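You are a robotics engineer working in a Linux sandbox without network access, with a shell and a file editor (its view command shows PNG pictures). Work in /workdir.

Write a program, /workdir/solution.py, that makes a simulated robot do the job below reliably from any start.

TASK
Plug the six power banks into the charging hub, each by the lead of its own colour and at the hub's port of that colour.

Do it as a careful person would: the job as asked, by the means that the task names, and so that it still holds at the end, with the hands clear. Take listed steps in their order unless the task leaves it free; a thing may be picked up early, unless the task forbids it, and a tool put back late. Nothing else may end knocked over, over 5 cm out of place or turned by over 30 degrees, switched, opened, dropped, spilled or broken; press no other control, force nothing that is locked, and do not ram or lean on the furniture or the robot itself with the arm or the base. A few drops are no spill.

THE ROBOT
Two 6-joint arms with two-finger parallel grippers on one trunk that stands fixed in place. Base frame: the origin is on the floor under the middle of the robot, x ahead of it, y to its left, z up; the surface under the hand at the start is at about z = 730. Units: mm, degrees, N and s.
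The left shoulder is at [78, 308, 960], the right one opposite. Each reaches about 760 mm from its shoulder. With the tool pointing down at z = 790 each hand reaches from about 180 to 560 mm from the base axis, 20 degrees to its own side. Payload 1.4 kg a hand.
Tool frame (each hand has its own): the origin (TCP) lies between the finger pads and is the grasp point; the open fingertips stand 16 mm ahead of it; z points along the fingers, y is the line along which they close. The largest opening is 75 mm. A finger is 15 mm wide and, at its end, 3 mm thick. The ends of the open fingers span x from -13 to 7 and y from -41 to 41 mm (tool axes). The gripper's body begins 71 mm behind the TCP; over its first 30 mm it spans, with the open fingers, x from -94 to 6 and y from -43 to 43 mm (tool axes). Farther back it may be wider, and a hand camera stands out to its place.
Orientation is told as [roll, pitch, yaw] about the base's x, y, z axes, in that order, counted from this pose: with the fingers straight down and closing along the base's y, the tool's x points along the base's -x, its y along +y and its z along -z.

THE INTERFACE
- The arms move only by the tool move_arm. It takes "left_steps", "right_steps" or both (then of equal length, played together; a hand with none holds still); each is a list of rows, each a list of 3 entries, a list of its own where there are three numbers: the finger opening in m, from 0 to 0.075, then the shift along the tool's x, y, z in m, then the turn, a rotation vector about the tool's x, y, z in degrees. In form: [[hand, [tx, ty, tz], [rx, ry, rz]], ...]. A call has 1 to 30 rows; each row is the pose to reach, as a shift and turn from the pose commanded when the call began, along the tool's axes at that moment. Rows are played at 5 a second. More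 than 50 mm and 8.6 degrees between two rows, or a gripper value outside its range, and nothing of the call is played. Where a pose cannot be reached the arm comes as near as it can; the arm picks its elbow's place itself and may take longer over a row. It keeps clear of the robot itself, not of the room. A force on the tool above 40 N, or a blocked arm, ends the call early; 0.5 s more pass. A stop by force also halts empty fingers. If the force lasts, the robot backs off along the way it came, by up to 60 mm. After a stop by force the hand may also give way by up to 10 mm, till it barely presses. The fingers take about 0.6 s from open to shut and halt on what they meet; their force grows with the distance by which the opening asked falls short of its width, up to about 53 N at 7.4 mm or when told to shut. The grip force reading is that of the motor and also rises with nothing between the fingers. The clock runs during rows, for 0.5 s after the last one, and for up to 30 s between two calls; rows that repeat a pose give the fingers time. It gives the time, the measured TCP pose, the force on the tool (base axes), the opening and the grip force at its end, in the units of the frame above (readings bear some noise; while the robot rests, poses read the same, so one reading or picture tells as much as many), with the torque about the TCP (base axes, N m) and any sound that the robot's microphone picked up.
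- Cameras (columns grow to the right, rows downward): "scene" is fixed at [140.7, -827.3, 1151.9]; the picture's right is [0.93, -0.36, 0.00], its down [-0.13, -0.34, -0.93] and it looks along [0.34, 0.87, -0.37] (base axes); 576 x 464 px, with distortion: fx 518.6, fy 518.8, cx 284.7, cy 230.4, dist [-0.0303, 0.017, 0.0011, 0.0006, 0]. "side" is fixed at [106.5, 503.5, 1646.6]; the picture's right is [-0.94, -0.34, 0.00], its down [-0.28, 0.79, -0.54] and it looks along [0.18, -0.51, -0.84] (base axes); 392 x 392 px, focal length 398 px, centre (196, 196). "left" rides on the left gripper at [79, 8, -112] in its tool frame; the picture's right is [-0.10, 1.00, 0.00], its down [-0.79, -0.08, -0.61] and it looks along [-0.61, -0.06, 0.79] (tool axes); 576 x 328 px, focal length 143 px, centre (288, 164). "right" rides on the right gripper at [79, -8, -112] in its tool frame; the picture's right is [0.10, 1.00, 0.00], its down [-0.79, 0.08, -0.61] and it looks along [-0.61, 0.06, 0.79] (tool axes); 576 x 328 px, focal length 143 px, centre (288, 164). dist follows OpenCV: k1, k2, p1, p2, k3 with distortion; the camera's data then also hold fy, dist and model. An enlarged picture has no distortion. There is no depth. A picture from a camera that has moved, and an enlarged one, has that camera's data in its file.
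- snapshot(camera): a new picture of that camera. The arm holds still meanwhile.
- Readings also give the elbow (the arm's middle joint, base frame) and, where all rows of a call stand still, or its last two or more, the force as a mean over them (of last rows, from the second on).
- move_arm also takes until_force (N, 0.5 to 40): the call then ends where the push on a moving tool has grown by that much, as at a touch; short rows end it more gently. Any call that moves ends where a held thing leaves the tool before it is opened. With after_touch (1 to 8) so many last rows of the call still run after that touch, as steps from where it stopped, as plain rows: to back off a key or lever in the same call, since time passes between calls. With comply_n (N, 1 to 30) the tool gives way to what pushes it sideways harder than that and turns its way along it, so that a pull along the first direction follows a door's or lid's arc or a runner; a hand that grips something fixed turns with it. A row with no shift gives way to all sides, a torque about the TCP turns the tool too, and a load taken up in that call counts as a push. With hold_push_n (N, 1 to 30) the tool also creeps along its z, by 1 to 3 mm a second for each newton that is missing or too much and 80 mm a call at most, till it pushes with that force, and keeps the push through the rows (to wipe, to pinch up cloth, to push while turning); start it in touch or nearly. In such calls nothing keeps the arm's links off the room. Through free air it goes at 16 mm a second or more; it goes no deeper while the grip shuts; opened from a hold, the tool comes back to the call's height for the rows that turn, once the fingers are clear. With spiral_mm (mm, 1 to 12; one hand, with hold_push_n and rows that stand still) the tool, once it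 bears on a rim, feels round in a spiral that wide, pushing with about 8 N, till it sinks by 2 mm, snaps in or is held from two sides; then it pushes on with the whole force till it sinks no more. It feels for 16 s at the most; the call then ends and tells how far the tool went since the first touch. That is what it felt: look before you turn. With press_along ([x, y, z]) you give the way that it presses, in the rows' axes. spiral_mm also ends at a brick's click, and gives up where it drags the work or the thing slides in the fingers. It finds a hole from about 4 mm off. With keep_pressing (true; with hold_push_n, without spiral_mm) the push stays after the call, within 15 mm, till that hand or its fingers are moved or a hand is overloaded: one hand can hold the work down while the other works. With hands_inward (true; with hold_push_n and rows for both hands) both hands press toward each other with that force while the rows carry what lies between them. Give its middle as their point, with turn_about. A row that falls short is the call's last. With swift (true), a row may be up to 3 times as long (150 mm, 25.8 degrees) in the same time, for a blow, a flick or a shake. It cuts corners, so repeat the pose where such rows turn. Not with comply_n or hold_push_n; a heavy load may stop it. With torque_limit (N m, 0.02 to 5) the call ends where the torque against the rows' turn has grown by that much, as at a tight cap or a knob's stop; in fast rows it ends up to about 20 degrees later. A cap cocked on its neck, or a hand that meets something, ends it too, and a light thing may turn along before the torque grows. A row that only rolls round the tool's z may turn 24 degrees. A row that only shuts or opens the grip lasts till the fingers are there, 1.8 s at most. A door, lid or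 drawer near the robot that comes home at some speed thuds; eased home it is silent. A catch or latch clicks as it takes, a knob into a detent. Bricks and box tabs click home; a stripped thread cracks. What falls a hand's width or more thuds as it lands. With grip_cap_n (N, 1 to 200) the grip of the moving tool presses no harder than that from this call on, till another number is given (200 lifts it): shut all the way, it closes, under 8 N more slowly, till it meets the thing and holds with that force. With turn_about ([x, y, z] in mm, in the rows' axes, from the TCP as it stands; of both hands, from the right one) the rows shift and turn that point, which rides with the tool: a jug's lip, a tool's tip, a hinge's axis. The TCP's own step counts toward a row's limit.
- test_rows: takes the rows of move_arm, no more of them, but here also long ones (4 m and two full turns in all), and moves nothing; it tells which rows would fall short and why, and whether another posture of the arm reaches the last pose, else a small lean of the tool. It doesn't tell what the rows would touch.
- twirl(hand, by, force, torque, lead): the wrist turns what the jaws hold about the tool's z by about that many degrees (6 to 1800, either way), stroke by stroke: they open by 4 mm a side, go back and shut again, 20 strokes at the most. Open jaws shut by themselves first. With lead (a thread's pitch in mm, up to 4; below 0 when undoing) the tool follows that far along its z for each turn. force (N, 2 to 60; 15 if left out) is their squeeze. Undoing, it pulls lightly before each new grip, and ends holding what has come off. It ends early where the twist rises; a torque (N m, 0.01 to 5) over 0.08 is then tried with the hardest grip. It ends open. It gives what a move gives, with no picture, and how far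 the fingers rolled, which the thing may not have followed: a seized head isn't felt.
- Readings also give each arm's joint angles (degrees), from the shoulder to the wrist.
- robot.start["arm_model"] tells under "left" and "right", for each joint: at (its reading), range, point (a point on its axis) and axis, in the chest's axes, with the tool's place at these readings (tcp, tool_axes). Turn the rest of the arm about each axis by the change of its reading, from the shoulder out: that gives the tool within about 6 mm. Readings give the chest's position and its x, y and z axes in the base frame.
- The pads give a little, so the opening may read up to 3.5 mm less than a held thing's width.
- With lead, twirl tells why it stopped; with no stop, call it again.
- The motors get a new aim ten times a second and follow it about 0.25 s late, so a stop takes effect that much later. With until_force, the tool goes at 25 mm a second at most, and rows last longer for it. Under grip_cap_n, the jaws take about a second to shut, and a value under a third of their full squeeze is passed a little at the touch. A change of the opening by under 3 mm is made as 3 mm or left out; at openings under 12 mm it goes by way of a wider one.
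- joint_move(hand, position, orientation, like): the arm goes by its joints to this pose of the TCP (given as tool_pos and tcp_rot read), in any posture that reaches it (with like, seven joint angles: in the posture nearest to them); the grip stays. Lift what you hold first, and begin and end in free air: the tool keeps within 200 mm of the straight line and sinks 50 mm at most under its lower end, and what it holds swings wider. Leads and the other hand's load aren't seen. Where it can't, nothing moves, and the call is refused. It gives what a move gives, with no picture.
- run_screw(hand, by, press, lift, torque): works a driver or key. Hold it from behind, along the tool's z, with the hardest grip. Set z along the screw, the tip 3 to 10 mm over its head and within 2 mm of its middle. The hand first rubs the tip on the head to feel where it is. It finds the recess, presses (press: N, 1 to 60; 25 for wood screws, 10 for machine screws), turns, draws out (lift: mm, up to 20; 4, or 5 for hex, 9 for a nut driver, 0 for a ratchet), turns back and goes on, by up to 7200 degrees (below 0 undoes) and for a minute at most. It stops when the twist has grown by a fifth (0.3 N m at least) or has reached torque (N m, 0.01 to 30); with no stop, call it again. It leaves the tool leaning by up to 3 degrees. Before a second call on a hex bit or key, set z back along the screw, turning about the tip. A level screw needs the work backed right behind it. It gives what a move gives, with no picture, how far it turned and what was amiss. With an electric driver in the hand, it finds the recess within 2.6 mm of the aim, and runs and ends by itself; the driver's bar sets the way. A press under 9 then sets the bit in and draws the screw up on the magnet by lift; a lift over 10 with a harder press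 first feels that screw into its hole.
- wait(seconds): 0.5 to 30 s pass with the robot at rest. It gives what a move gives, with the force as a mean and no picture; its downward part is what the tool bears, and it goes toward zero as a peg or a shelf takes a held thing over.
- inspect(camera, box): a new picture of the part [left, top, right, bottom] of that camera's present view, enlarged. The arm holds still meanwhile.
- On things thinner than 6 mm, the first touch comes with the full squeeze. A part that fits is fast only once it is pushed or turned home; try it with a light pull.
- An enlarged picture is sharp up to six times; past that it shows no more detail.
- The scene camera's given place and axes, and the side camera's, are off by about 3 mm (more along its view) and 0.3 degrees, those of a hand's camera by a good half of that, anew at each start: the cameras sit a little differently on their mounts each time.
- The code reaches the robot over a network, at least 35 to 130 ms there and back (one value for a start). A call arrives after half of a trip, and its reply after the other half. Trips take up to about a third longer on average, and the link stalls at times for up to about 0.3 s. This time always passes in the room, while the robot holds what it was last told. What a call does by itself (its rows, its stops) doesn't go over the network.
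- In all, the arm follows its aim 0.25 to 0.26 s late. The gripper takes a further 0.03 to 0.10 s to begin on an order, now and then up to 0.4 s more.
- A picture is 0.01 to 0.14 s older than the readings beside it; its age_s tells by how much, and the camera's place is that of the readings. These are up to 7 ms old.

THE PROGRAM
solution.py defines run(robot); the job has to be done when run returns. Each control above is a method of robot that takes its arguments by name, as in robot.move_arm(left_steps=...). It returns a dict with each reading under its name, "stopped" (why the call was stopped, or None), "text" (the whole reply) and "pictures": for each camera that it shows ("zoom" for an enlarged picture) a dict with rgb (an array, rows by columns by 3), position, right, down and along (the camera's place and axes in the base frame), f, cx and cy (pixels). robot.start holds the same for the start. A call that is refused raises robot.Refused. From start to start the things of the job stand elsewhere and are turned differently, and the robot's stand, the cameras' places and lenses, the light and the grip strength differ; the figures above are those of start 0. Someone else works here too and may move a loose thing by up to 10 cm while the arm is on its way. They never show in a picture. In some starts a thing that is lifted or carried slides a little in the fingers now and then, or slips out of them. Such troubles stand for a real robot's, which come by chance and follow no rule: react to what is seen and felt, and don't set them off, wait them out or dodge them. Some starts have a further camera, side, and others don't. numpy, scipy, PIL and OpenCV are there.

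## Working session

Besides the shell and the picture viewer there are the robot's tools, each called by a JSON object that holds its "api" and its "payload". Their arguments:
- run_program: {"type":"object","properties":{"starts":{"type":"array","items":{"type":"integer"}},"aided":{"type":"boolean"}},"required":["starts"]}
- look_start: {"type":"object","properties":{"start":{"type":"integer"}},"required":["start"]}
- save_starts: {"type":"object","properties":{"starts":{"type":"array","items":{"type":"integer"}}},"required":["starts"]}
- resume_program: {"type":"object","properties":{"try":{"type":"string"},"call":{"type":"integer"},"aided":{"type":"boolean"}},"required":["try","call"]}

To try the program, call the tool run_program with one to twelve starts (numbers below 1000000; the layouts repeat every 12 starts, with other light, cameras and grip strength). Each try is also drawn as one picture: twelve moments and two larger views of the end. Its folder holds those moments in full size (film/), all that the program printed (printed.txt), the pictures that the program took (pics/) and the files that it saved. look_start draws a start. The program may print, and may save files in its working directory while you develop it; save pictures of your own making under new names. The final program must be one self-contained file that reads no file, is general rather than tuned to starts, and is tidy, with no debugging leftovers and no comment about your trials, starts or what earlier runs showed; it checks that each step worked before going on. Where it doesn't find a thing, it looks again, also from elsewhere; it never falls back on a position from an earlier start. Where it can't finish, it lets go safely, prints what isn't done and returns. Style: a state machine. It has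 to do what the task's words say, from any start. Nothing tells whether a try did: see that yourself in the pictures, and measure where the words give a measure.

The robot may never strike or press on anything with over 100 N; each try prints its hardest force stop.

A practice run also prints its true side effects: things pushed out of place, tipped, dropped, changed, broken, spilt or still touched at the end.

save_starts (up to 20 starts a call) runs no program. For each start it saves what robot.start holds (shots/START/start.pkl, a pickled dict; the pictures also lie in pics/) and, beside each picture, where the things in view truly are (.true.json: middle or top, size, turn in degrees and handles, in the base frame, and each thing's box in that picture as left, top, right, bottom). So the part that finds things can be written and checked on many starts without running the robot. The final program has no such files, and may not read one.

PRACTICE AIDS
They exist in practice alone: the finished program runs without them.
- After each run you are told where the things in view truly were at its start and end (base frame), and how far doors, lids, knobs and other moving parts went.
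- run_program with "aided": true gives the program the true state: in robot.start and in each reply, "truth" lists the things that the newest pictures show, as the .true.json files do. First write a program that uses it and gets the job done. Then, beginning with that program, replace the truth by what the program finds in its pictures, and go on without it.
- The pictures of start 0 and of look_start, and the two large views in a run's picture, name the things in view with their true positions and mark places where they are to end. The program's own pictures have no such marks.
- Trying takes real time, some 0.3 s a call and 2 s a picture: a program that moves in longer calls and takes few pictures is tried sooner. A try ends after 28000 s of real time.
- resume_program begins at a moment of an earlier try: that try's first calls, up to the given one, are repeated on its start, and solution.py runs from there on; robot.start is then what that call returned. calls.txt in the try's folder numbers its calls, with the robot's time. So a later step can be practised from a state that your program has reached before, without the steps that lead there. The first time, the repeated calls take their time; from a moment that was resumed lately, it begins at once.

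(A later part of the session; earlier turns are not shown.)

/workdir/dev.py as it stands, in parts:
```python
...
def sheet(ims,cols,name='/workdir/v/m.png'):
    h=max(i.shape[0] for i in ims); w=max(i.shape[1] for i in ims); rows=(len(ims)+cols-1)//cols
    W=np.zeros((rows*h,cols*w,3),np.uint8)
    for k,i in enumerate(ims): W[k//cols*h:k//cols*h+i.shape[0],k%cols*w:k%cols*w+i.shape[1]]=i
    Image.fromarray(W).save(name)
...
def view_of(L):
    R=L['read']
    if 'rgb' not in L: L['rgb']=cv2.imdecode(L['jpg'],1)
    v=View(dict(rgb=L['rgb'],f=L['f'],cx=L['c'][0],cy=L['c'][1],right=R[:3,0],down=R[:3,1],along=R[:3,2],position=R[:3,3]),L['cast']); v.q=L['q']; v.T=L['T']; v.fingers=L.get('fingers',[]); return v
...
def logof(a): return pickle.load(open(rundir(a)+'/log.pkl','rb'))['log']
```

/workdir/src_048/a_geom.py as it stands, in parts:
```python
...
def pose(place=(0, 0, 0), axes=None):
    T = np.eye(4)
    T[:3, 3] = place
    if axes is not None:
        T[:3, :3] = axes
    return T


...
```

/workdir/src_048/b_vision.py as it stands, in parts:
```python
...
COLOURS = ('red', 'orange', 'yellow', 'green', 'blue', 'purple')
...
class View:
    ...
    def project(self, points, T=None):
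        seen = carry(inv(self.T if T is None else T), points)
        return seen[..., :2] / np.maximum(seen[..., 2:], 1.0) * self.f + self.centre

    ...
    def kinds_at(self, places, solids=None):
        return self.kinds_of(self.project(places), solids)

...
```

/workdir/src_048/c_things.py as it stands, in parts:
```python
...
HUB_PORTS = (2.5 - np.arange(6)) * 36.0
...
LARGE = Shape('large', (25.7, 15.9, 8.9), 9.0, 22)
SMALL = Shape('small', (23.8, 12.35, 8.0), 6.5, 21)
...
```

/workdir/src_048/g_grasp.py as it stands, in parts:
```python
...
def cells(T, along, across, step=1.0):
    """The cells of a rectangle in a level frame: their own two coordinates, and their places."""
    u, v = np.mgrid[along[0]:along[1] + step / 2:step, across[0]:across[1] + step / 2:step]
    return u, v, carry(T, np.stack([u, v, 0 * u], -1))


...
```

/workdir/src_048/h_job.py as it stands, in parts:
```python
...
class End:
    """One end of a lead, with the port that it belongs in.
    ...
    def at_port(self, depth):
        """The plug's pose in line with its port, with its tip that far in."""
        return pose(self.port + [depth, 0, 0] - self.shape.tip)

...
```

```bash
cd /workdir && cat src/g_grasp.py src/d_arm.py
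```

```text
# ---------------------------------------------------------------- ways to take hold

TILTS = (30.0, 41.0)  # of the fingers on a plug; the second one is for a port at the limit of the arm's reach


def flat(T):
    """That pose, laid level on the table."""
    return pose([*T[:2, 3], 0], euler(yaw=angles(T)[2]))


def cells(T, along, across, step=1.0):
    """The cells of a rectangle in a level frame: their own two coordinates, and their places."""
    u, v = np.mgrid[along[0]:along[1] + step / 2:step, across[0]:across[1] + step / 2:step]
    return u, v, carry(T, np.stack([u, v, 0 * u], -1))


def clutter(plan, frame, opening, own):
    """How much fingers that come down at this frame would meet cables. own tells the places that are to be gripped."""
    half = opening / 2
    u, v, places = cells(frame, (-14, 30), (-half - 10, half + 10))
    under = np.interp(abs(v) - half, [0, 4.5, 5], [1, 0.1, 0]) * np.interp(u, [-4, -3, 8, 16, 17], [0, 1, 1, 0.3, 0])
    return (~own(places) * ((plan.at(places) >= 0) * under / 10 + plan.at(places, plan.raised) / 16)).sum()


def astray(places):
    """How far these places lie outside the part of the table where a plug is easy to take."""
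    return norm(places[..., :2] - np.clip(places[..., :2], [-215, -275], [-75, 275]), axis=-1)


class Grasp:
    """A way to take a plug. Its spot is where the fingertips shut, in the level frame of the plug.

    They come down sweep mm ahead of it and go back from there, which shoves other cables off the plug.
    Only a firm grasp, on the back of the body, is good for plugging in. The others serve to shift the plug.
    """

    def __init__(self, plug, spot=None, play=14.0, sweep=0.0, tilt=TILTS[0]):
        self.plug, self.sweep, self.tilt = plug, sweep, tilt
        self.firm = spot is None
        self.spot = pose([tilt / 4 - 2.5 - plug.shape.half[0], 0, 0]) if self.firm else spot
        self.width = 2 * plug.shape.half[1]
        self.opening = self.width + play

    def frame(self, T=None):
        """The spot, at the level of the plug's underside, for the plug as it lies or at the pose T."""
        T = self.plug.T if T is None else T
        level = carry(T, self.spot[:3, 3])[2] - abs(T[2, 1:3]) @ self.plug.shape.half[1:]
        return pose(level * UP) @ flat(T) @ self.spot

    def tool_pose(self, height, ahead=0.0, T=None):
        pitch = np.clip(angles(self.plug.T if T is None else T)[1], -4, 16)
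        return self.frame(T) @ tool([ahead, 0, height], self.tilt - self.firm * pitch) @ pose(-CORNER)

    def own(self, places):
        """Which of these places show the plug, or its cable right behind it."""
        plug, (u, v, _) = self.plug, np.moveaxis(carry(inv(flat(self.plug.T)), places), -1, 0)
        return (plug.plan.at(places) == plug.colour) & (u < plug.shape.half[0] + 4) & (abs(v) < plug.shape.half[1] + 3)

    def snag(self):
        """How far the plug must be drawn back to come out from under other cables."""
        tip, half = self.plug.shape.tip[0], self.plug.shape.half[1]
        start = min(self.spot[0, 3] + self.sweep + 4, tip + 12)
        u, _, places = cells(flat(self.plug.T), (start, tip + 12), (-half - 2, half + 2))
        crossing = u[(self.plug.plan.at(places) >= 0) & ~self.own(places)]
        return tip + 15 - crossing.min() if len(crossing) > 8 else 0.0

    def shove(self):
        """How far the fingers would shove a lead that is plugged in."""
        plan, back = self.plug.plan, self.snag() + 5
        u, _, places = cells(self.frame(), (-back, self.sweep), (-self.opening / 2, self.opening / 2))
        met = u[plan.at(places, plan.plugged) & ~self.own(places)]
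        return np.median(met) + back if len(met) > 20 else 0.0

    def clutter(self):
        return clutter(self.plug.plan, self.frame() @ pose([self.sweep, 0, 0]), self.opening, self.own)

    def cost(self):
        return (self.clutter() + 3 * (not self.firm) + 2 * (self.sweep > 0) + self.sweep / 25 + self.shove() / 6
                + (14 - self.opening + self.width) / 12 + (self.tilt > TILTS[0]))


def grasps(plug, tilt=TILTS[0]):
    """The ways to take a plug that lies on the table."""
    length = plug.shape.half[0]
    return ([Grasp(plug, play=play, sweep=sweep, tilt=tilt) for play in (14, 9) for sweep in range(0, 41, 5)]
            + [Grasp(plug, turned @ pose([-6, 0, 0]), play, tilt=0) for play in (14, 9) for turned in EITHER_WAY]
            + [Grasp(plug, pose([along, 0, 0]) @ ABOUT, play) for play in (14, 9) for along in (length - 6, 9 - length)])


class Tug:
    """A way to draw a plug into the open by its cable: the level pose where that is pinched, and the way it is pulled."""
    OPENING, SQUEEZE = 18.0, 4

    def __init__(self, end, spot, way, landing, cost):
        self.end, self.spot, self.way, self.landing, self.cost = end, spot, way, landing, cost

    def tool_pose(self, height, frame=None):
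        """Near the robot the fingers point a little back, which keeps the hand off the trunk."""
        frame = self.spot if frame is None else frame
        lean = np.interp(frame[0, 3], [-285, -215], [15, 0])
        tilt, roll = 8 - (lean + 8 * lean / 15) * frame[0, 0], np.clip(lean * frame[1, 0], -10, 10)
        return frame @ tool([0, 0, height + max(-tilt / 4, 0)], tilt, roll=roll) @ pose(-CORNER)

    def path(self, arm):
        """The tool poses from the pinch to the place where the cable is let go of, and the one above that."""
        steps = (12, 0.1), (12, 0.6), (12, 1), (3, 1), (80, 1)
        return [self.tool_pose(height, pose(share * self.way) @ self.spot) for height, share in steps]


class Hoist(Tug):
    """A way to lift a loose lead near its bend till it hangs free of the others, and to lay it on top of them.

    bend is the level pose at the fingers with x into the bend, and berth is where that is laid.
    plugs are the places of its two plugs in that frame, once it is.
    """

    def __init__(self, end, spot, bend, plugs, covered, cost, berth=None):
        super().__init__(end, spot, None, None if berth is None else carry(berth, plugs[0]), cost)
        self.bend, self.plugs, self.covered, self.berth = bend, plugs, covered, berth

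    def path(self, arm):
        """A lead with none on it is lifted as it is laid: in an arc, so that its plugs are not dragged over others.

        A lead that lay on it may ride up on a plug. To shed that, the plugs are set down and tipped over it.
        """
        short, long = np.sort(self.plugs[:, 0]) + 25

        def arc(foot, way, shares):
            way = way * min(1, (-45 - foot[0, 3]) / max(way[0], 1))
            return [(3 + (long + 15) * share ** 0.85, pose(way * share ** 1.2) @ foot) for share in shares]

        goal = self.berth @ inv(self.bend) @ self.spot
        rise = arc(self.spot, (self.end.line[0] - self.spot[:3, 3]) * 0.8 * (not self.covered), (0.03, 0.3, 0.65, 1.05))
        if self.covered and self.spot[0, 3] < -150:
            past = pose([80, 0, 0]) @ self.spot
            rise += [(short - 10, self.spot), (short - 70, past), (long + 45, past)]
        fall = arc(goal, (long + 15) * self.berth[:3, 0], (1, 0.7, 0.35, 0.1, 0))
        steps = rise + [(long + 45, fall[0][1])] + fall + [(80, goal)]
        return [arm.leaning(self.tool_pose(height, frame)) for height, frame in steps]


def pinches(plan, colour, line, steps):
    """For these steps along a cable: the level pose for the fingers, and how hard the cable is to pinch there."""
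    for i in steps:
        spot = pose(line[i], euler(yaw=wrap(yaw_of(line[i - 2] - line[i + 2]), 180)))
        met = clutter(plan, spot, Tug.OPENING, lambda at: (plan.at(at) == colour) & (abs(carry(inv(spot), at)[..., 1]) < 5))
        yield i, spot, met + 5 * (plan.at(line[i]) != colour)


def hoists(plan, end):
    """The ways to lift that end's lead, best first. It is still open where they lay it.

    It hangs straight from its bend, but a cable that lies on it close to the fingers would be carried along.
    """
    colour, line = end.colour, end.line
    if len(line) < 45:
        return []
    apex = 10 + (norm(line[20:] - line[:-20], axis=1) + abs(np.arange(10, len(line) - 10) - 59) / 4).argmin()
    side = 1 if turning(line[max(apex - 30, 0):apex + 30]) > 0 else -1
    covers, found = np.array(list(plan.covers(colour, line))), []
    for i, spot, met in pinches(plan, colour, line, range(max(apex - 26, 2), min(apex + 27, len(line) - 2), 2)):
        more = STEP * (i - apex)
        bend = pose(line[i], euler(yaw=yaw_of(line[i + 2] - line[i - 2]) + 90 * side))
        plugs = np.array([[LEG + more, 22 * side, 0], [LEG - more, -22 * side, 0]])
        cost = met + abs(more) / 20 + (14 - abs(covers - i).min(initial=14)) / 2.5
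        found.append(Hoist(end, spot, bend, plugs, len(covers) > 0, cost))
    return sorted(found, key=lambda hoist: hoist.cost)


def tugs(plan, end):
    """The tugs that move the plug at the start of that end's line, best first. Each try asks for a longer one.

    No tug takes the fingers across a lead that is plugged in, draws its own lead tight, or shoves a plug ahead.
    """
    colour, line, other = end.colour, end.line, end.partner
    needed = STEP * end.hook + 40 if end.hook else 30 * min(end.moves, 5)
    crowding = plan.crowding(colour)
    fence = cv2.dilate((plan.plugged & (plan.kind != colour)).astype(np.uint8), np.ones((9, 9)))
    crossings = np.flatnonzero(plan.at(line, fence))
    fence = cv2.dilate(fence, np.ones((11, 11)))
    ways = np.array([length * heading(yaw) for yaw in range(0, 360, 15) for length in range(40, 201, 15)])
    found = []
    for i, spot, met in pinches(plan, colour, line, range(max(12, end.hook + 4), len(line) - 2, 2)):
        place = line[i]
        pivot = crossings[crossings < i].max(initial=0)
        goals = place + ways
        reach = norm(goals - line[pivot], axis=1)
        gain = reach - STEP * (i - pivot)
        landings = (line[np.clip(gain // STEP, 0, pivot).astype(int)]
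                    + (goals - line[pivot]) * (np.maximum(gain - STEP * pivot, 0) / np.maximum(reach, 1))[:, None])
        passed = np.linspace(place, goals, 30)
        good = (gain > 25) & (abs(goals[:, :2] + [175, 0]) < [115, 310]).all(1) & ~plan.at(passed, fence).any(0)
        for plug in [line[0]] + [other.place] * bool(other.plug and not other.seated):
            good &= norm(goals - plug, axis=1) > norm(place - plug) - 15
        if other.seated:
            good &= norm(goals - other.port, axis=1) < max(norm(place - other.port) + 12, LEAD_LENGTH - STEP * i - 50)
            good &= KDTree(line[max(i + 20, 70):]).query(passed)[0].min(0) > 15
        buckling = 2 * ((crossings > i) & (crossings < i + 25)).any()
        costs = (plan.at(landings, crowding) + astray(landings) / 6 + norm(ways, axis=1) / 80 - 4 * gain / norm(ways, axis=1)
                 + np.maximum(needed - gain, 0) / 10 + met + buckling + i / 60)
        found += [Tug(end, spot, *each) for each in zip(ways[good], landings[good], costs[good])]
    return sorted(found, key=lambda tug: tug.cost)


# ---------------------------------------------------------------- the arms

STIFFNESS = np.radians([80, 80, 80, 10, 10, 10])  # N m for each degree that a joint lags its aim
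OPEN = 75.0
FULL_SQUEEZE = 200
TABLE_LEVEL = 730.0
TRUNK_EDGE = np.array([160.0, 845.0])  # x and z of the upper front edge of the plate that the arms stand on
CORNER = np.array([7.0, 0, 16])  # the lowest place of the fingertips, with the tool tilted forward


def fingers(opening):
    """Points on each of the two fingers, in the tool's frame."""
    up = np.arange(0, 88, 4.0)
    thickness = np.interp(up, [0, 27, 60, 87], [2.5, 8.5, 21, 26])
    one = np.concatenate([np.stack([7 - deep * (14 + 0.9 * up), opening / 2 + out * thickness, 16 - up], 1)
                          for deep in (0, 0.5, 1) for out in (0, 1)])
    return [one, one * [1, -1, 1]]


class Trouble(Exception):
    """A step that did not work."""


class Arm:
    """One arm. Its poses are true ones in the station's frame: the readings, corrected by the joints' offsets."""

    def __init__(self, robot, side):
        start = robot.start
        self.robot, self.side, self.sign = robot, side, 1 if side == 'left' else -1
        self.chain = Chain(start['arm_model'][side], pose(start['chest position'], np.transpose(start['chest axes'])))
        self.station = pose([0, 0, TABLE_LEVEL])
        self.offsets = self.usual_offsets = np.zeros(6)
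        self.opening, self.sounds = OPEN, set()
        self.take(start)
        self.aim = self.read
        picture = start['pictures'][side]
        self.cast = colour_cast(picture['rgb'])
        self.lens = View(picture, self.cast)
        self.mount = inv(self.read) @ self.lens.read

    def take(self, reply):
        self.read = pose(reply[self.side + '_tool_pos'], euler(*reply[self.side + '_tcp_rot'])) @ tool((0, 0, 0), 0)
        self.q = self.chain.solve(self.read, np.array(reply[self.side + '_joint angles'])[Chain.JOINTS])[0]
        self.gap = reply[self.side + '_finger_gap']
        self.stopped = reply['stopped']
        self.listen(reply)

    def listen(self, reply):
        self.sounds |= {sound for sound in ('snap', 'pop') if sound in reply.get('heard', '')}

    def correction(self, q, offsets=None):
        """Turns a pose that is read at the joint angles q into the true one."""
        offsets = self.offsets if offsets is None else offsets
        return inv(self.station) @ self.chain.forward(q + offsets) @ inv(self.chain.forward(q))

    def where(self):
        return self.correction(self.q) @ self.read

    def fingertips(self):
        return carry(self.where(), CORNER)

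    def joints(self, T):
        return self.chain.solve(self.station @ T, self.q + self.offsets)[0] - self.offsets

    def reserve(self, T, bend=48):
        """How far the joints stay from their limits and the hand from the trunk; below 0 the pose is out of reach.

        The elbow has to be bent that much, as a stretched arm is hard to place.
        """
        goal = self.station @ T
        swing = self.sign * np.degrees(np.arctan2(*(self.chain.points[0] - goal[:3, 3])[1::-1] * [1, -1]))
        q, miss = self.chain.solve(goal, np.array([swing, 40, 90, 30, 90, 0.0]))
        q = q - self.usual_offsets
        bulges = carry(self.chain.forward(q), [self.mount[:3, 3], (0, 35, -85), (0, -35, -85), (-70, 0, -80), (0, 0, 0)])
        clear = norm(np.maximum(bulges[:, ::2] - TRUNK_EDGE, 0), axis=1).min() - 42
        return -miss if miss > 0.5 else min(abs(q[:, None] - self.chain.limits).min() - 8, q[2] - bend, clear)

    def spans(self, places):
        """Which of these places on the table are near enough to the shoulder to be worth a try."""
        return norm(places - carry(inv(self.station), self.chain.points[0])[:2], axis=1) < 570

    def within_reach(self, T):
        """That pose, drawn toward the middle of the arm's range till the arm reaches it."""
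        easy = carry(inv(self.station), [380, self.sign * 280, 900])
        for _ in range(40):
            if self.reserve(T) >= 0:
                break
            T = pose((easy - T[:3, 3]) * [1, 1, 0] * 0.06) @ T
        return T

    def leaning(self, T):
        """That pose, with the fingers turned away from the shoulder as far as the wrist needs at that height."""
        away = (T[:3, 3] - carry(inv(self.station), self.chain.points[0])) * [1, 1, 0]
        lean = np.interp(T[2, 3], [90, 280, 400], [0, 25, 42]) * np.cross(away, [0, 0, 1]) / norm(away)
        return pose(T[:3, 3], turn(lean) @ T[:3, :3])

    def room(self, T, opening, solids):
        """How near the hand would come to the boxes around these solids."""
        camera = self.mount[:3, 3] + np.mgrid[-1:2, -1:2, -1:2].reshape(3, -1).T * 18
        points = carry(T, np.concatenate(fingers(opening) + [camera]))
        return min(norm(points - np.clip(points, solid.min(0), solid.max(0)), axis=1).min() for solid in solids)

    def rows(self, aims):
        steps = [inv(self.aim) @ aim for aim in aims]
        rows = [[self.opening / 1000, (step[:3, 3] / 1000).tolist(), turn_of(step).tolist()] for step in steps]
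        return {self.side + '_steps': rows}

    def can_go(self, *goals):
        """Asks the robot whether the arm would get through these poses."""
        reply = self.robot.test_rows(**self.rows([self.chain.forward(self.joints(T)) for T in goals]))
        return 'fall short' not in reply['text']

    def play(self, aims, may_stall=False, **options):
        """Commands these poses (as they would be read), one to a row where the step allows it."""
        while aims:
            aims = [row for start, goal in zip([self.aim] + aims, aims) for row in self.line(start, goal, 45)]
            now, aims = aims[:30], aims[30:]
            reply = self.robot.move_arm(**self.rows(now), **options)
            self.take(reply)
            self.aim = self.read if self.stopped else now[-1]
            if self.stopped and not (may_stall and 'blocked' in self.stopped):
                raise Trouble(f'the {self.side} arm was stopped: {self.stopped}')
            if 'out of reach' in reply['text']:
                dbg('   SHORT', [l for l in reply['text'].split('\n') if 'out of reach' in l][0][50:], self.read[:3, 3], angles(self.read @ tool((0, 0, 0), 0)))  #D
                self.settle()

    def settle(self):
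        """Commands the pose that the arm is at. A row that falls short leaves the commanded pose unknown."""
        self.aim = self.read
        goal = self.station @ self.within_reach(inv(self.station) @ self.read)
        self.take(self.robot.joint_move(hand=self.side, position=goal[:3, 3].tolist(), like=np.insert(self.q, 2, 0).tolist(),
                                        orientation=angles(goal @ tool((0, 0, 0), 0)).tolist()))
        self.aim = self.read if self.stopped else goal

    def line(self, start, goal, pace):
        count = int(np.ceil(max(norm(goal[:3, 3] - start[:3, 3]) / pace, norm(turn_of(goal @ inv(start))) / 7.5, 0.1)))
        return [between(start, goal, k / count) for k in range(1, count + 1)]

    def move(self, *goals, pace=35.0, lead=0.0, rest=1):
        """Goes through the goals in straight lines, pace mm to a row. The joints aim past them by lead."""
        aims = [self.aim]
        for goal in goals:
            aims += self.line(aims[-1], self.chain.forward(self.joints(goal) + lead), pace)
        self.play(aims[1:] + aims[-1:] * rest)

    def lead_for(self, force, point):
        """How far the joints must aim past their place for the point to push with that force."""
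        _, axes, points = self.chain.links(self.q + self.offsets)
        return np.cross(axes, carry(self.station, point) - points) @ (self.station[:3, :3] @ force) / 1000 / STIFFNESS

    def register(self, view, parts, reaches=(5, 3, 1.5, 0.7), least=60):
        """Refines the joints' offsets for this posture by the parts of the station that the view shows.

        Their outlines are sought where they are expected, and where their colours are. There they must fit far better.
        """
        def camera(offsets):
            return self.correction(view.q, offsets) @ view.read

        def fitted(start):
            fit = Fit([view], parts, lambda x, _: view.T @ inv(camera(start + x)), np.full(6, 0.5), reaches)
            return fit.matched, start + fit.x

        matched, offsets = fitted(self.offsets)
        places, pixels = drift(view, parts)
        if len(places) > 10:
            change = least_squares(lambda x: np.r_[(view.project(places, camera(self.offsets + x)) - pixels).mean(0), x],
                                   np.zeros(6), max_nfev=4).x
            more, others = fitted(self.offsets + change)
            if more > 1.25 * matched + 10:
                matched, offsets = more, others
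        if matched >= least:
            self.offsets, view.T = offsets, camera(offsets)
        return matched >= least

    def grip(self, opening, squeeze=FULL_SQUEEZE):
        self.opening = opening
        self.play([self.aim] * (3 if squeeze == FULL_SQUEEZE else 8), grip_cap_n=squeeze)

    def look(self, target, zoom):
        size = np.array(self.lens.kind.shape[::-1])
        box = np.round(size / zoom)
        corner = np.clip(np.round(self.lens.project(target, self.where() @ self.mount) - box / 2), 0, size - box)
        reply = self.robot.inspect(camera=self.side, box=np.r_[corner, corner + box].astype(int).tolist())
        self.listen(reply)
        view = View(reply['pictures']['zoom'], self.cast)
        view.q, view.T = self.q, self.correction(self.q) @ view.read
        view.fingers = [carry(inv(self.mount), finger) for finger in fingers(self.gap)]
        return view
```

View /workdir/v/m.png

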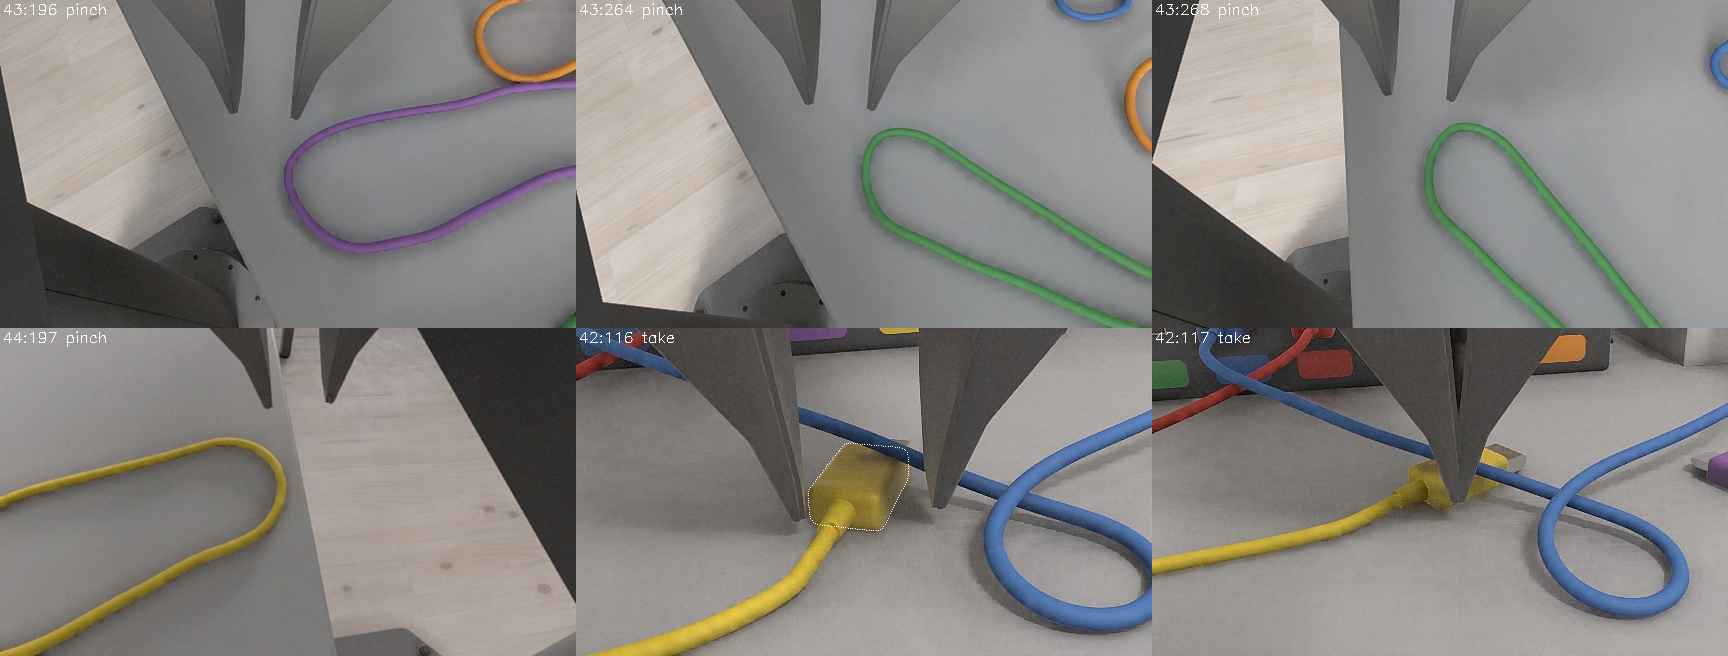

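```bash
cd /workdir && grep -h -A0 "  pinch \|  pulled " runs/047*/out.txt runs/042*/out.txt | head -120; ls runs | tail -12
```

```text
  pinch 3.1 [-0.4 1.2 0.0] 1 [1.9 4.0 4.0]
  pulled 3.1
--
  pinch 3.1 [0.9 -1.3 0.0] 1 [1.5 3.0 1.3]
  pulled 3.1
--
  pinch 3.1 [-3.0 0.8 0.0] 1 [0.7 3.3 -1.0]
  pulled 3.1
--
  pinch 3.1 [-4.3 -4.2 0.0] 1 [0.6 5.7 7.8]
  pulled 3.1
--
  pinch 2.4 [-1.1 3.8 0.0] 1 [1.1 4.2 5.9]
  pulled 2.4
--
  pinch 2.0 [-0.4 1.8 0.0] 1 [1.6 -3.4 6.3]
  pulled 2.0
--
  pinch 0.0 [3.4 3.2 0.0] 1 [2.5 -2.9 8.3]
--
  pinch 2.0 [-3.8 0.7 0.0] 1 [-0.2 -2.3 3.9]
  pulled 2.0
--
  pinch 0.0 [4.7 2.9 0.0] 1 [-0.0 -0.6 7.9]
--
  pinch 0.0 [0.2 -1.4 0.0] 1 [2.8 -3.2 5.9]
--
  pinch 2.6 [-1.7 -2.6 0.0] 1 [0.1 -6.6 3.8]
  pulled 2.6
--
  pinch 2.5 [-0.1 -4.5 0.0] 1 [1.5 -5.8 3.8]
  pulled 2.4
--
  pinch 0.5 [-2.5 2.4 0.0] 1 [2.0 1.6 8.4]
--
  pinch 3.4 [1.6 0.7 0.0] 1 [0.5 -2.1 1.5]
  pulled 3.4
--
  pinch 3.2 [-0.1 -0.9 0.0] 1 [-0.4 3.9 1.0]
  pulled 3.2
--
  pinch 2.9 [1.9 -6.5 0.0] 1 [0.5 -2.2 3.7]
  pulled 2.9
--
  pinch 3.2 [-2.7 -4.3 0.0] 1 [1.1 -1.1 3.3]
  pulled 3.2
--
  pinch 3.2 [2.8 -0.8 0.0] 1 [2.2 -0.2 1.5]
  pulled 3.2
--
  pinch 3.2 [3.1 0.5 0.0] 1 [-0.1 -4.7 0.5]
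  pulled 3.2
--
  pinch 3.2 [-0.5 1.4 0.0] 1 [1.9 -0.1 -0.1]
  pulled 3.2
--
  pinch 3.2 [0.2 -1.9 0.0] 1 [-0.3 1.0 0.1]
  pulled 3.2
--
  pinch 3.1 [-1.9 -3.5 0.0] 1 [2.0 -1.1 1.6]
  pulled 3.1
--
  pinch 3.1 [-7.5 -7.1 0.0] 1 [1.8 -1.6 2.5]
  pulled 3.1
--
  pinch 3.4 [-2.7 -5.3 0.0] 1 [1.6 5.5 3.8]
  pulled 3.4
--
  pinch 3.1 [-0.9 -1.0 0.0] 1 [1.9 0.2 -0.4]
  pulled 3.1
--
  pinch 3.2 [2.5 5.2 0.0] 1 [1.2 -1.0 2.0]
  pulled 3.1
--
  pinch 3.2 [-4.3 -8.3 0.0] [-0.8 -0.5 5.8]
  pulled 3.2
--
  pinch 2.7 [11.1 -1.1 0.0] [3.6 -4.4 5.4]
  pulled 2.7
--
  pinch 2.8 [3.1 -1.1 0.0] [1.0 0.7 3.6]
  pulled 2.8
--
  pinch 3.0 [2.7 1.6 0.0] [-0.0 2.7 3.8]
  pulled 3.0
--
  pinch 3.2 [1.4 1.0 0.0] [2.0 7.2 3.6]
  pulled 3.2
--
  pinch 3.3 [-2.8 -2.6 0.0] [0.2 -6.3 4.8]
  pulled 3.3
--
  pinch 0.0 [0.6 3.3 0.0] [0.2 8.9 3.8]
--
  pinch 2.6 [-3.0 -6.1 0.0] [-0.5 -6.5 3.2]
  pulled 2.7
--
  pinch 0.0 [0.4 0.8 0.0] [-1.6 2.8 5.5]
--
  pinch 3.1 [-1.6 1.8 0.0] [0.7 3.8 5.0]
  pulled 3.1
--
  pinch 0.0 [-1.2 0.0 0.0] [1.8 -5.3 4.3]
--
  pinch 3.1 [-1.7 -1.7 0.0] [2.0 -3.0 4.8]
  pulled 3.1
--
  pinch 3.1 [-2.1 -0.3 0.0] [-1.8 6.8 3.6]
  pulled 3.4
--
  pinch 2.5 [-1.5 -5.0 0.0] [1.3 2.0 6.2]
--
  pinch 2.8 [3.3 -0.1 0.0] [-0.6 8.9 8.0]
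  pulled 3.0
--
  pinch 3.0 [-1.2 1.7 0.0] [0.4 7.6 5.4]
  pulled 3.0
--
  pinch 3.2 [1.1 -2.5 0.0] [-2.5 -0.2 6.3]
  pulled 3.2
042_start39
042_start40
043_start39
044_start26
045_start39
046_start26
047_start41
047_start42
047_start43
047_start44
047_start45
047_start46
```

```bash
cd /workdir && cat e26.py; cat dev.py | head -60; cat e49.py; grep -h "^review" runs/047*/out.txt
```

```text
# e26.py RUN colour shape port : review views of one port
from dev import *
r=sys.argv[1]; L=logof(r); ims=[]
for a in sys.argv[2:]:
  c,s,p=a.split(','); e=End(int(c),LARGE if s=='L' else SMALL,float(p)); n=0
  for i,l in enumerate(L):
    if l['tag']=='review' and abs(l['f']-429)<10 and abs(l['T'][1,3]-e.port[1])<100 and n<6:
        v=view_of(l); n+=1
        x,y=np.mgrid[25:-65:-.4,45:-45:-.4]; P=np.stack([x,y+e.port[1],0*x+33],-1)
        im=cv2.remap((255*(v.rgb/255.)**.75).astype(np.uint8),v.project(P).astype(np.float32),None,cv2.INTER_LINEAR)
        d=e.depth_in(v); cv2.putText(im,'%d %s reg%s'%(i,None if d is None else round(d-e.shape.seated,1),L[i-1].get('reg')),(2,14),0,.5,(255,255,255)); ims.append(im)
sheet(ims,6)
import pickle,glob,time,json,sys
dbg=print
from PIL import Image
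for f in sorted(glob.glob('/workdir/src/[a-y]_*.py')): exec(compile(open(f).read(),f,'exec'))
np.set_printoptions(suppress=True,linewidth=170,precision=2)
def draw(view, T, parts, edges=(), scale=2, flip=True):
    im = cv2.resize(view.rgb, None, fx=scale, fy=scale, interpolation=cv2.INTER_CUBIC)
    P = lambda u: tuple(int(round(v)) for v in (u + 0.5) * scale - 0.5)
    for p in parts:
        got = p.outline(view, T, 0.5)
        if got:
            for u in got[1]: cv2.circle(im, P(u), 0, (255, 255, 255), -1)
    for e in edges:
        if e.view is view:
            for u, r in zip(e.pixels, e.misfit(T)): cv2.circle(im, P(u), 2 if scale>1.5 else 1, (0, 255, 255) if abs(r) < 0.8 else (255, 0, 255), -1)
    return im[::-1, ::-1] if flip else im
def sheet(ims,cols,name='/workdir/v/m.png'):
    h=max(i.shape[0] for i in ims); w=max(i.shape[1] for i in ims); rows=(len(ims)+cols-1)//cols
    W=np.zeros((rows*h,cols*w,3),np.uint8)
    for k,i in enumerate(ims): W[k//cols*h:k//cols*h+i.shape[0],k%cols*w:k%cols*w+i.shape[1]]=i
    Image.fromarray(W).save(name)
def lastrun(n=1): return sorted(glob.glob('/workdir/runs/*'))[-n]
def view_of(L):
    R=L['read']
    if 'rgb' not in L: L['rgb']=cv2.imdecode(L['jpg'],1)
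    v=View(dict(rgb=L['rgb'],f=L['f'],cx=L['c'][0],cy=L['c'][1],right=R[:3,0],down=R[:3,1],along=R[:3,2],position=R[:3,3]),L['cast']); v.q=L['q']; v.T=L['T']; v.fingers=L.get('fingers',[]); return v
class Fake:
    def __init__(s,n): s.start=pickle.load(open(f'/workdir/shots/{n%12}/start.pkl','rb'))

PAL=np.array([[255,0,0],[255,130,0],[255,255,0],[0,200,0],[0,80,255],[200,0,255],[30,30,30],[150,150,150]],np.uint8)
def rundir(a): return sorted(glob.glob('/workdir/runs/%s*'%a))[0]
def logof(a): return pickle.load(open(rundir(a)+'/log.pkl','rb'))['log']
from e44 import *
def at(r,c):
    C=pickle.load(open(rundir(r)+'/check.pkl','rb'))
    class U(pickle.Unpickler):
        def persistent_load(s,i): return LARGE if i=='L' else SMALL if i=='S' else getattr(dev,i[1:]) if i[0]=='c' else None
    return U(io.BytesIO(zlib.decompress(C[c]))).load()[0]
if __name__=='__main__':
    J=at('041_start26',95); e=J.end; print(e.name,[(a.side,t) for a,t in e.tilts.items()],J.arms[0].station[:3,3],J.arms[1].usual_offsets)
    print('     ',' '.join('%9d'%y for y in range(-80,-300,-28)))
    for x in range(-68,-237,-24):
        row=[]
        for y in range(-80,-300,-28):
            lim=[yaw for yaw in range(-40,-121,-10) if J.can_serve(e,pose([x,y,4],euler(yaw=yaw)))]
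            row.append('%4d/%4d'%(e.at_ease(np.array([x,y])),min(lim+[0])))
        print('%5d'%x,' '.join(row))
review pS[0.5 -0.7 -0.5] oS[1.3 0.3 0.5] bS[-0.2 -0.2 0.3 0.5 0.8 0.8] oL[-0.2 -0.2] yL[-0.7 -0.2 -0.7 -0.7 -0.4] pL[0.1 0.3 0.1 0.1 0.1 0.3 0.1] rL[0.1 -0.2 -0.2] bL[-0.2 0.1] gL[-0.2 -0.2 0.3] yS[0.3 0.3 0.5] gS[-0.5 -0.5 -0.2] rS[-0.5 0.0]
review rS[1.3 1.5] gS[-0.7 -1.0 -1.7] yS[1.8 0.8] gL[0.6 1.1 0.6] bL[0.6 -0.2] rL[0.6 0.1 0.1 0.1] pL[0.8 0.3 0.3 0.3 0.1] yL[0.1 0.1 -0.2 -0.4] oL[0.3 0.1] bS[-0.2 -0.2 -0.5] oS[-1.0 -1.2] pS[0.5 0.5]
review rS[0.3 0.3] gS[0.8 0.8 1.3] yS[-0.7 -0.5] gL[0.6 0.3 0.1] bL[-0.2 -0.2] rL[0.3 0.3 0.3] pL[0.3 0.6] yL[-0.2 0.1] oL[0.3 0.3] bS[-0.2 0.3 0.0] oS[0.8 0.3] pS[1.3 1.3]
review rS[0.5 -0.2] gS[-1.0 -1.0] gL[] bL[0.1 0.3 0.3 0.1 0.3] rL[0.6 0.3 0.3 0.3 0.3] bS[0.0 0.8]
review pS[1.0 0.5 0.8] oS[1.0 0.8 0.8] bS[0.5 0.5 0.8] oL[-1.0 -1.0 -1.0] yL[-0.4 -0.7 -1.0 -0.7] pL[0.1 -0.2] rL[-0.4 -0.4 -0.4] bL[-0.4 -0.7] gL[-0.2 0.1 0.3] yS[0.0 0.3] gS[6.6 -1.0 -1.2] rS[0.3 0.0]
review rS[-1.0 -1.0] gS[-0.2 -0.5 -0.5] yS[-0.5 -0.5] gL[-0.2 0.3 0.1] bL[-1.7 -1.7] rL[-0.2 0.1 -0.2] pL[0.1 0.3 0.3] yL[-0.4 -0.4] oL[-0.2 0.3] bS[-0.2 -1.2 -1.0 -1.2] oS[-2.2 -2.0 -2.0] pS[0.5 0.5 0.3]
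review pS[-0.7 -0.5 0.3 0.3 0.3] oS[-0.2 -0.5 0.3 0.3 0.3 0.3] bS[-2.0 -1.5 -1.2 -1.5] oL[-1.0 -0.7 -0.7] yL[-1.2 -1.2 -0.2] pL[-0.4 -0.2 0.1 0.1] rL[-0.7 -0.7 0.1 -0.2] bL[-1.2 -1.7 -1.7] gL[0.3 0.3 0.1] yS[-0.2 -0.5 -0.5] gS[0.0 0.0 0.0] rS[-0.5 -0.5]
review rS[0.0 0.3 -0.2] yS[-2.0 -2.2 -2.2] bL[-0.4 0.1] rL[0.1 0.3 -0.4] pL[0.3 0.3] yL[0.1 -0.2] bS[0.3 -0.2] pS[0.8 0.8]
review rS[0.0 0.3] gS[0.3 0.8 0.0] yS[0.3 0.0] gL[0.6 0.6 0.8] bL[-0.2 0.1] rL[0.1 0.3 0.1] pL[0.3 0.6 0.1] yL[0.1 -0.4] oL[-0.2 -0.2] bS[0.5 0.0 -0.5] oS[-1.0 -1.5] pS[0.5 0.3]
```

```bash
cd /workdir && ls runs/047_start45 | head; ls runs/047_start45/film | head -20; grep -n "blue large\|bL(" runs/047_start45/out.txt | head -3; python e20.py 047_start45 | cut -c1-220 | head -70
```

```text
calls.txt
check.pkl
film
film.png
log.pkl
out.txt
pics
printed.txt
solution.py
00_0s.png
01_35s.png
02_110s.png
03_159s.png
04_257s.png
05_359s.png
06_557s.png
07_772s.png
08_956s.png
09_1116s.png
10_1372s.png
11_1532s.png
2:choose rypbog gL(-168,-209,13):0.6 gS(-157,-252,11):0.1 bL(-50,45,10):1.0 bS(-59,87,12):-0.0r50 rL(-148,96,-5):0.0 rS(-164,38,-5):1.2 pL(-57,-152,-27):0.0y37 pS(-38,-111,-26):-0.0y39 yL(-119,-25,23):0.3p35 yS(-96,-42,31):0.4 oL(-161,204,-12):0.8 oS(-151,248,-13):-0.0
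22:choose ypbrog gL(-171,-214,14):0.4 gS(-160,-257,14):0.2 bL(-95,36,9):3.3 bS(-91,58,11):2.8 rL(-159,97,-7):1.3 rS(-194,59,-3):1.0 pL(-57,-152,-24):0.0y38 pS(-38,-113,-28):-0.0y42 yL(-119,-25,24):0.4p33 yS(-97,-42,29):0.3 oL(-161,204,-12):0.0 oS(-151,246,-12):-0.0
29:choose pybrgo gL(-170,-213,14):0.7 gS(-159,-256,14):-0.0 bL(-95,37,7):3.3y21 bS(-91,58,12):2.8 rL(-159,97,-8):0.0 rS(-195,59,-4):0.9 pL(-92,-127,14):1.2 pS(-105,-107,7):1.6 yL(-168,10,29):5.8 yS(-127,-37,34):0.6p55 oL(-162,205,-12):0.0 oS(-151,249,-12):-0.0
== 47_start45

rypbog
@36 rS (-158,39,-5) t1.52#17 hook19
@39 rS trace L src(-158,39) at(-245,45) by(-39,-10) c0.1#19 p3.2
@55 rS (-196,29,-7) t1.54#23 R firm co5.0 sn22 drop !force T:the right arm was stopped: stopp
ypbrog
@90 yS trace HOIST R src(-57,-152) at(-239,-44) to(-310,-160) c2.3 h222 y-36>0#37 p2.9
pybrgo
@123 pL (-92,-127,12) t1.53#47 R firm ly6x0.85#54 g14.8 go3 F22>0.5 go3 !snap F22>9.2
@184 pS (-43,-110,-31) t1.52#73 R firm ly2x0.84#76 g11.2 go2 F21>0.3 go2 F21>0.4 go3 F21>0.8 go1 F21>1.1 T:it does not go into its port 
@269 pS (-53,-117,-39) t1.46#107 R firm ly2x0.89#110 g11.5 go4 F21>0.3 go2 F21>0.2 go2 !snap F21>7.0
ybrog
@351 yS (-136,-32,19) t1.58#142 L firm ly2x0.78#145 g11.2 go2 !snap F21>7.1
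@384 yL (-168,11,29) t1.51#155 L firm co5.8 sn32 ly2x0.44#158 T:it is not where it was seen 
@399 yL (-175,12,-49) t1.37#161 L firm ly2x0.86#164 g15.1 go2 !snap F22>8.2 F22>8.2
brog
@449 bS trace HOIST R src(-92,59) at(-314,18) to(-330,40) c3.0 h230 y-8>-29#181 p3.2
@469 bL (-131,-60,-22) t1.49#185 L firm ly2x0.84#188 g14.8 go1 !snap F22>8.9
@502 bS lost#198 T:it is not where it was seen 
@511 bS lost#202
@514 bS trace R src(-24,78) at(-172,22) by(-39,-39) c-1.5#208 p3.2
@540 bS (-56,-32,-54) t1.09#212 awk24.6
@543 bS trace
@547 bS (-56,-32,-53) t1.08#216 awk23.2
@550 bS trace L src(-56,-32) at(-228,43) by(41,154) c9.3#218 p3.2
@566 bS (-44,57,-45) t1.19#222 awk11.0
@569 bS trace L src(-44,57) at(-127,119) by(-145,0) c-0.8#224 p3.2
@585 bS (-207,126,44) t1.48#228 R firm ly2x0.86#231 g11.2 go3 F21>0.7 go1 F21>0.3 go2 F21>0.3 go1 F21>0.2 T:it does not go into its port 
@671 bS (-215,92,108) t1.54#261 R firm ly2x0.83#264 g11.2 go3 !snap F21>6.8
rgo
@721 rL (-168,218,14) t1.53#281 L firm sw40 co3.6 ly2x0.85#284 g14.8 go2 !snap F22>9.0
@755 rS (-140,180,77) t1.57#294 L firm ly2x0.92#297 g11.2 go4 !snap F21>6.9
og
@805 oL (-202,218,9) t1.62#315 L firm sw5 co2.2 ly2x0.89#318 g14.8 go2 !snap F22>8.5
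@838 oS (-149,224,82) t1.60#328 hook22
@841 oS trace L src(-149,224) at(-182,68) by(-65,-113) c-1.2#330 p3.2
@857 oS (-188,90,76) t1.56#334 R firm ly2x0.86#337 g11.2 go1 F21>-0.1 go1 F21>0.5 go5 !snap F21>7.4
@924 gL (-171,-213,13) t1.51#362 R firm drop ly2x0.88#367 g14.8
@948 gL (-139,-38,46) t1.54#370 L firm ly2x0.86#373 g14.8 go2 !snap F22>9.5
@982 gS (-160,-237,-60) t1.50#383 L firm ly2x0.89#386 g11.2 go1 !snap F21>6.7
review rS-1.0 gS-0.5 yS-0.5 gL0.1 bL-1.7 rL-0.2 pL0.3 yL-0.4 oL0.3 bS-1.0 oS-2.0 pS0.5 ly2x0.89#386 g11.2 F21>5.2 F21>5.3
review pS0.3 oS0.3 bS-1.5 oL-0.7 yL-1.2 pL0.1 rL-0.2 bL-1.7 gL0.3 yS-0.5 gS0.0 rS-0.5
> finish  @1095 1528s
real 1931s cpu 147s calls 1097 sim 1532
```

```bash
cd /workdir && cat > e56.py <<'E'
# lateral middle of seated plugs in the review views
from dev import *
def middle(e,view):
    length, width, height = e.shape.half
    u, v, places = cells(e.at_port(e.shape.seated) @ pose([-length, 0, 0.8 - height]), (-11, 10), (-width - 4, width + 4), 0.25)
    kinds = view.kinds_at(places, [])
    own = kinds == e.colour
    wide = own.sum(1) * 0.25 > width + 3.3
    if wide.sum() < 10: return None
    back = wide.argmax()
    return np.median(v[back:back + 16][own[back:back + 16]]), u[back,0]-1.2
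HUB=dict(zip([3,4,0,5,2,1],HUB_PORTS)); BANK={0:265,3:220,2:175,4:-175,1:-220,5:-265}
for d in sorted(glob.glob('runs/047*')+glob.glob('runs/042*')):
    r=d[5:]; L=logof(r); out=[]
    V=[view_of(l) for l in L if l['tag']=='review' and abs(l['f']-429)<10][-14:]
    for c in range(6):
        for s,p in ((LARGE,HUB[c]),(SMALL,BANK[c])):
            e=End(c,s,p); m=[x for v in V if abs(v.T[1,3]-p)<100 and (x:=middle(e,v))]
            if m: m=np.median(m,0); out.append('%s%s %.1f/%.1f'%(COLOURS[c][0],s.name[0].upper(),*m))
    print(r,' '.join(out))
E
python e56.py
```

```text
042_start26 rL 1.3/0.1 rS -0.2/0.4 oL 0.1/-0.6 oS 0.4/0.4 gL -1.8/0.8 gS 0.3/1.3 pL 0.7/-0.6 pS -0.1/0.3
042_start36 rL 0.3/0.1 rS -0.7/0.1 oL -0.3/0.1 oS 1.1/0.8 yL 0.1/-0.1 gS -1.7/-0.9 bL 0.7/-0.3 bS 0.2/0.9 pL 0.4/0.3 pS 0.7/1.3
042_start37 rL -1.7/-0.2 rS -0.2/0.8 oL 0.7/-0.2 oS -1.3/0.3 yS 0.1/0.6 gL -0.7/0.6 gS 0.6/0.7 bL -1.6/-0.4 bS 0.6/1.6 pS -0.2/1.9
042_start38 rL 1.8/-0.7 rS -1.4/0.3 oL 0.1/-0.2 oS -0.2/1.3 yL 0.3/-0.6 yS -0.4/0.3 gL -2.4/0.8 gS -1.2/0.8 bS 0.1/-0.7 pL 0.8/-0.1 pS -0.2/2.3
042_start39 rS 0.1/0.3 oL 0.1/-0.7 oS 0.8/0.1 yL -1.8/2.3 yS -0.6/0.4 gL -0.6/0.2 gS -0.2/1.1 bL -1.2/0.1 bS 1.2/-12.2
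042_start40 rS 0.1/0.8 oL 0.8/-0.2 oS -0.7/0.6 yL -4.2/-11.2 yS -1.9/0.3 gS -0.3/0.8 bS 0.1/0.6 pL 1.6/0.6 pS -0.2/1.1
047_start41 rS 0.3/-0.2 oL 0.3/-0.2 oS -0.3/0.9 yS -0.7/0.3 gL -0.7/0.3 gS -0.7/-0.4 bS 0.1/0.6 pS 0.6/-0.4
047_start42 rL 0.1/0.1 rS 0.3/1.3 oL -2.2/0.1 oS 1.1/-1.2 yL -0.3/-0.1 yS -0.2/1.1 gL -0.3/0.8 gS -1.2/-0.9 bL 0.1/-0.2 pL -0.3/0.3 pS 0.8/0.6
047_start43 rL -0.7/0.3 rS -0.4/0.3 oS 1.2/0.6 yS -0.6/-0.8 gL -0.2/0.3 gS -0.9/0.8 bL -0.6/-0.2 bS 2.1/0.2 pS 0.3/1.3
047_start44 rS -0.7/0.2 oL -0.3/-0.9 oS 0.1/0.8 yL -0.0/-0.7 yS -0.9/0.2 gS 0.2/-0.9 bS 0.8/0.6 pS 0.2/0.8
047_start45 rL -0.8/-0.1 rS -0.4/-0.4 oS 0.3/0.1 yS -0.7/-0.4 gL -0.2/0.3 gS -0.4/0.1 bL -2.9/-1.7 bS 0.6/-1.4 pS 1.6/0.3
047_start46 rL -0.4/0.1 rS -0.4/0.1 oS 0.8/-1.2 yS 0.1/0.1 gL -0.3/0.6 gS 0.6/0.3 bL -0.2/-0.2 bS 0.3/-0.1 pL 0.1/0.1 pS 0.3/0.7
```

```bash
cd /workdir && python - <<'E'
from dev import *
print(HUB_PORTS)
L=logof('047_start45'); ims=[]
e=End(4,LARGE,float(HUB_PORTS[1]))
for i,l in enumerate(L):
    if i<188 or 'T' not in l: continue
    v=view_of(l)
    P=np.array([[-15,e.port[1],33]])
    uv=v.project(P)[0]; h,w=v.rgb.shape[:2]
    dist=norm(v.T[:3,3]-P[0]); res=l['f']/dist
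    if 30<uv[0]<w-30 and 30<uv[1]<h-30 and res>1.3 and v.T[2,3]>120 and (v.T[:3,2]@(P[0]-v.T[:3,3]))>0:
        x,y=np.mgrid[15:-75:-.4,45:-45:-.4]; P=np.stack([x,y+e.port[1],0*x+36],-1)
        im=cv2.remap((255*(v.rgb/255.)**.75).astype(np.uint8),v.project(P).astype(np.float32),None,cv2.INTER_LINEAR)
        cv2.putText(im,'%d %s'%(i,l['tag']),(2,14),0,.5,(255,255,255)); ims.append(im)
print(len(ims)); sheet(ims[::max(1,len(ims)//24)][:28],7)
E
```

```text
[ 90.  54.  18. -18. -54. -90.]
15
```

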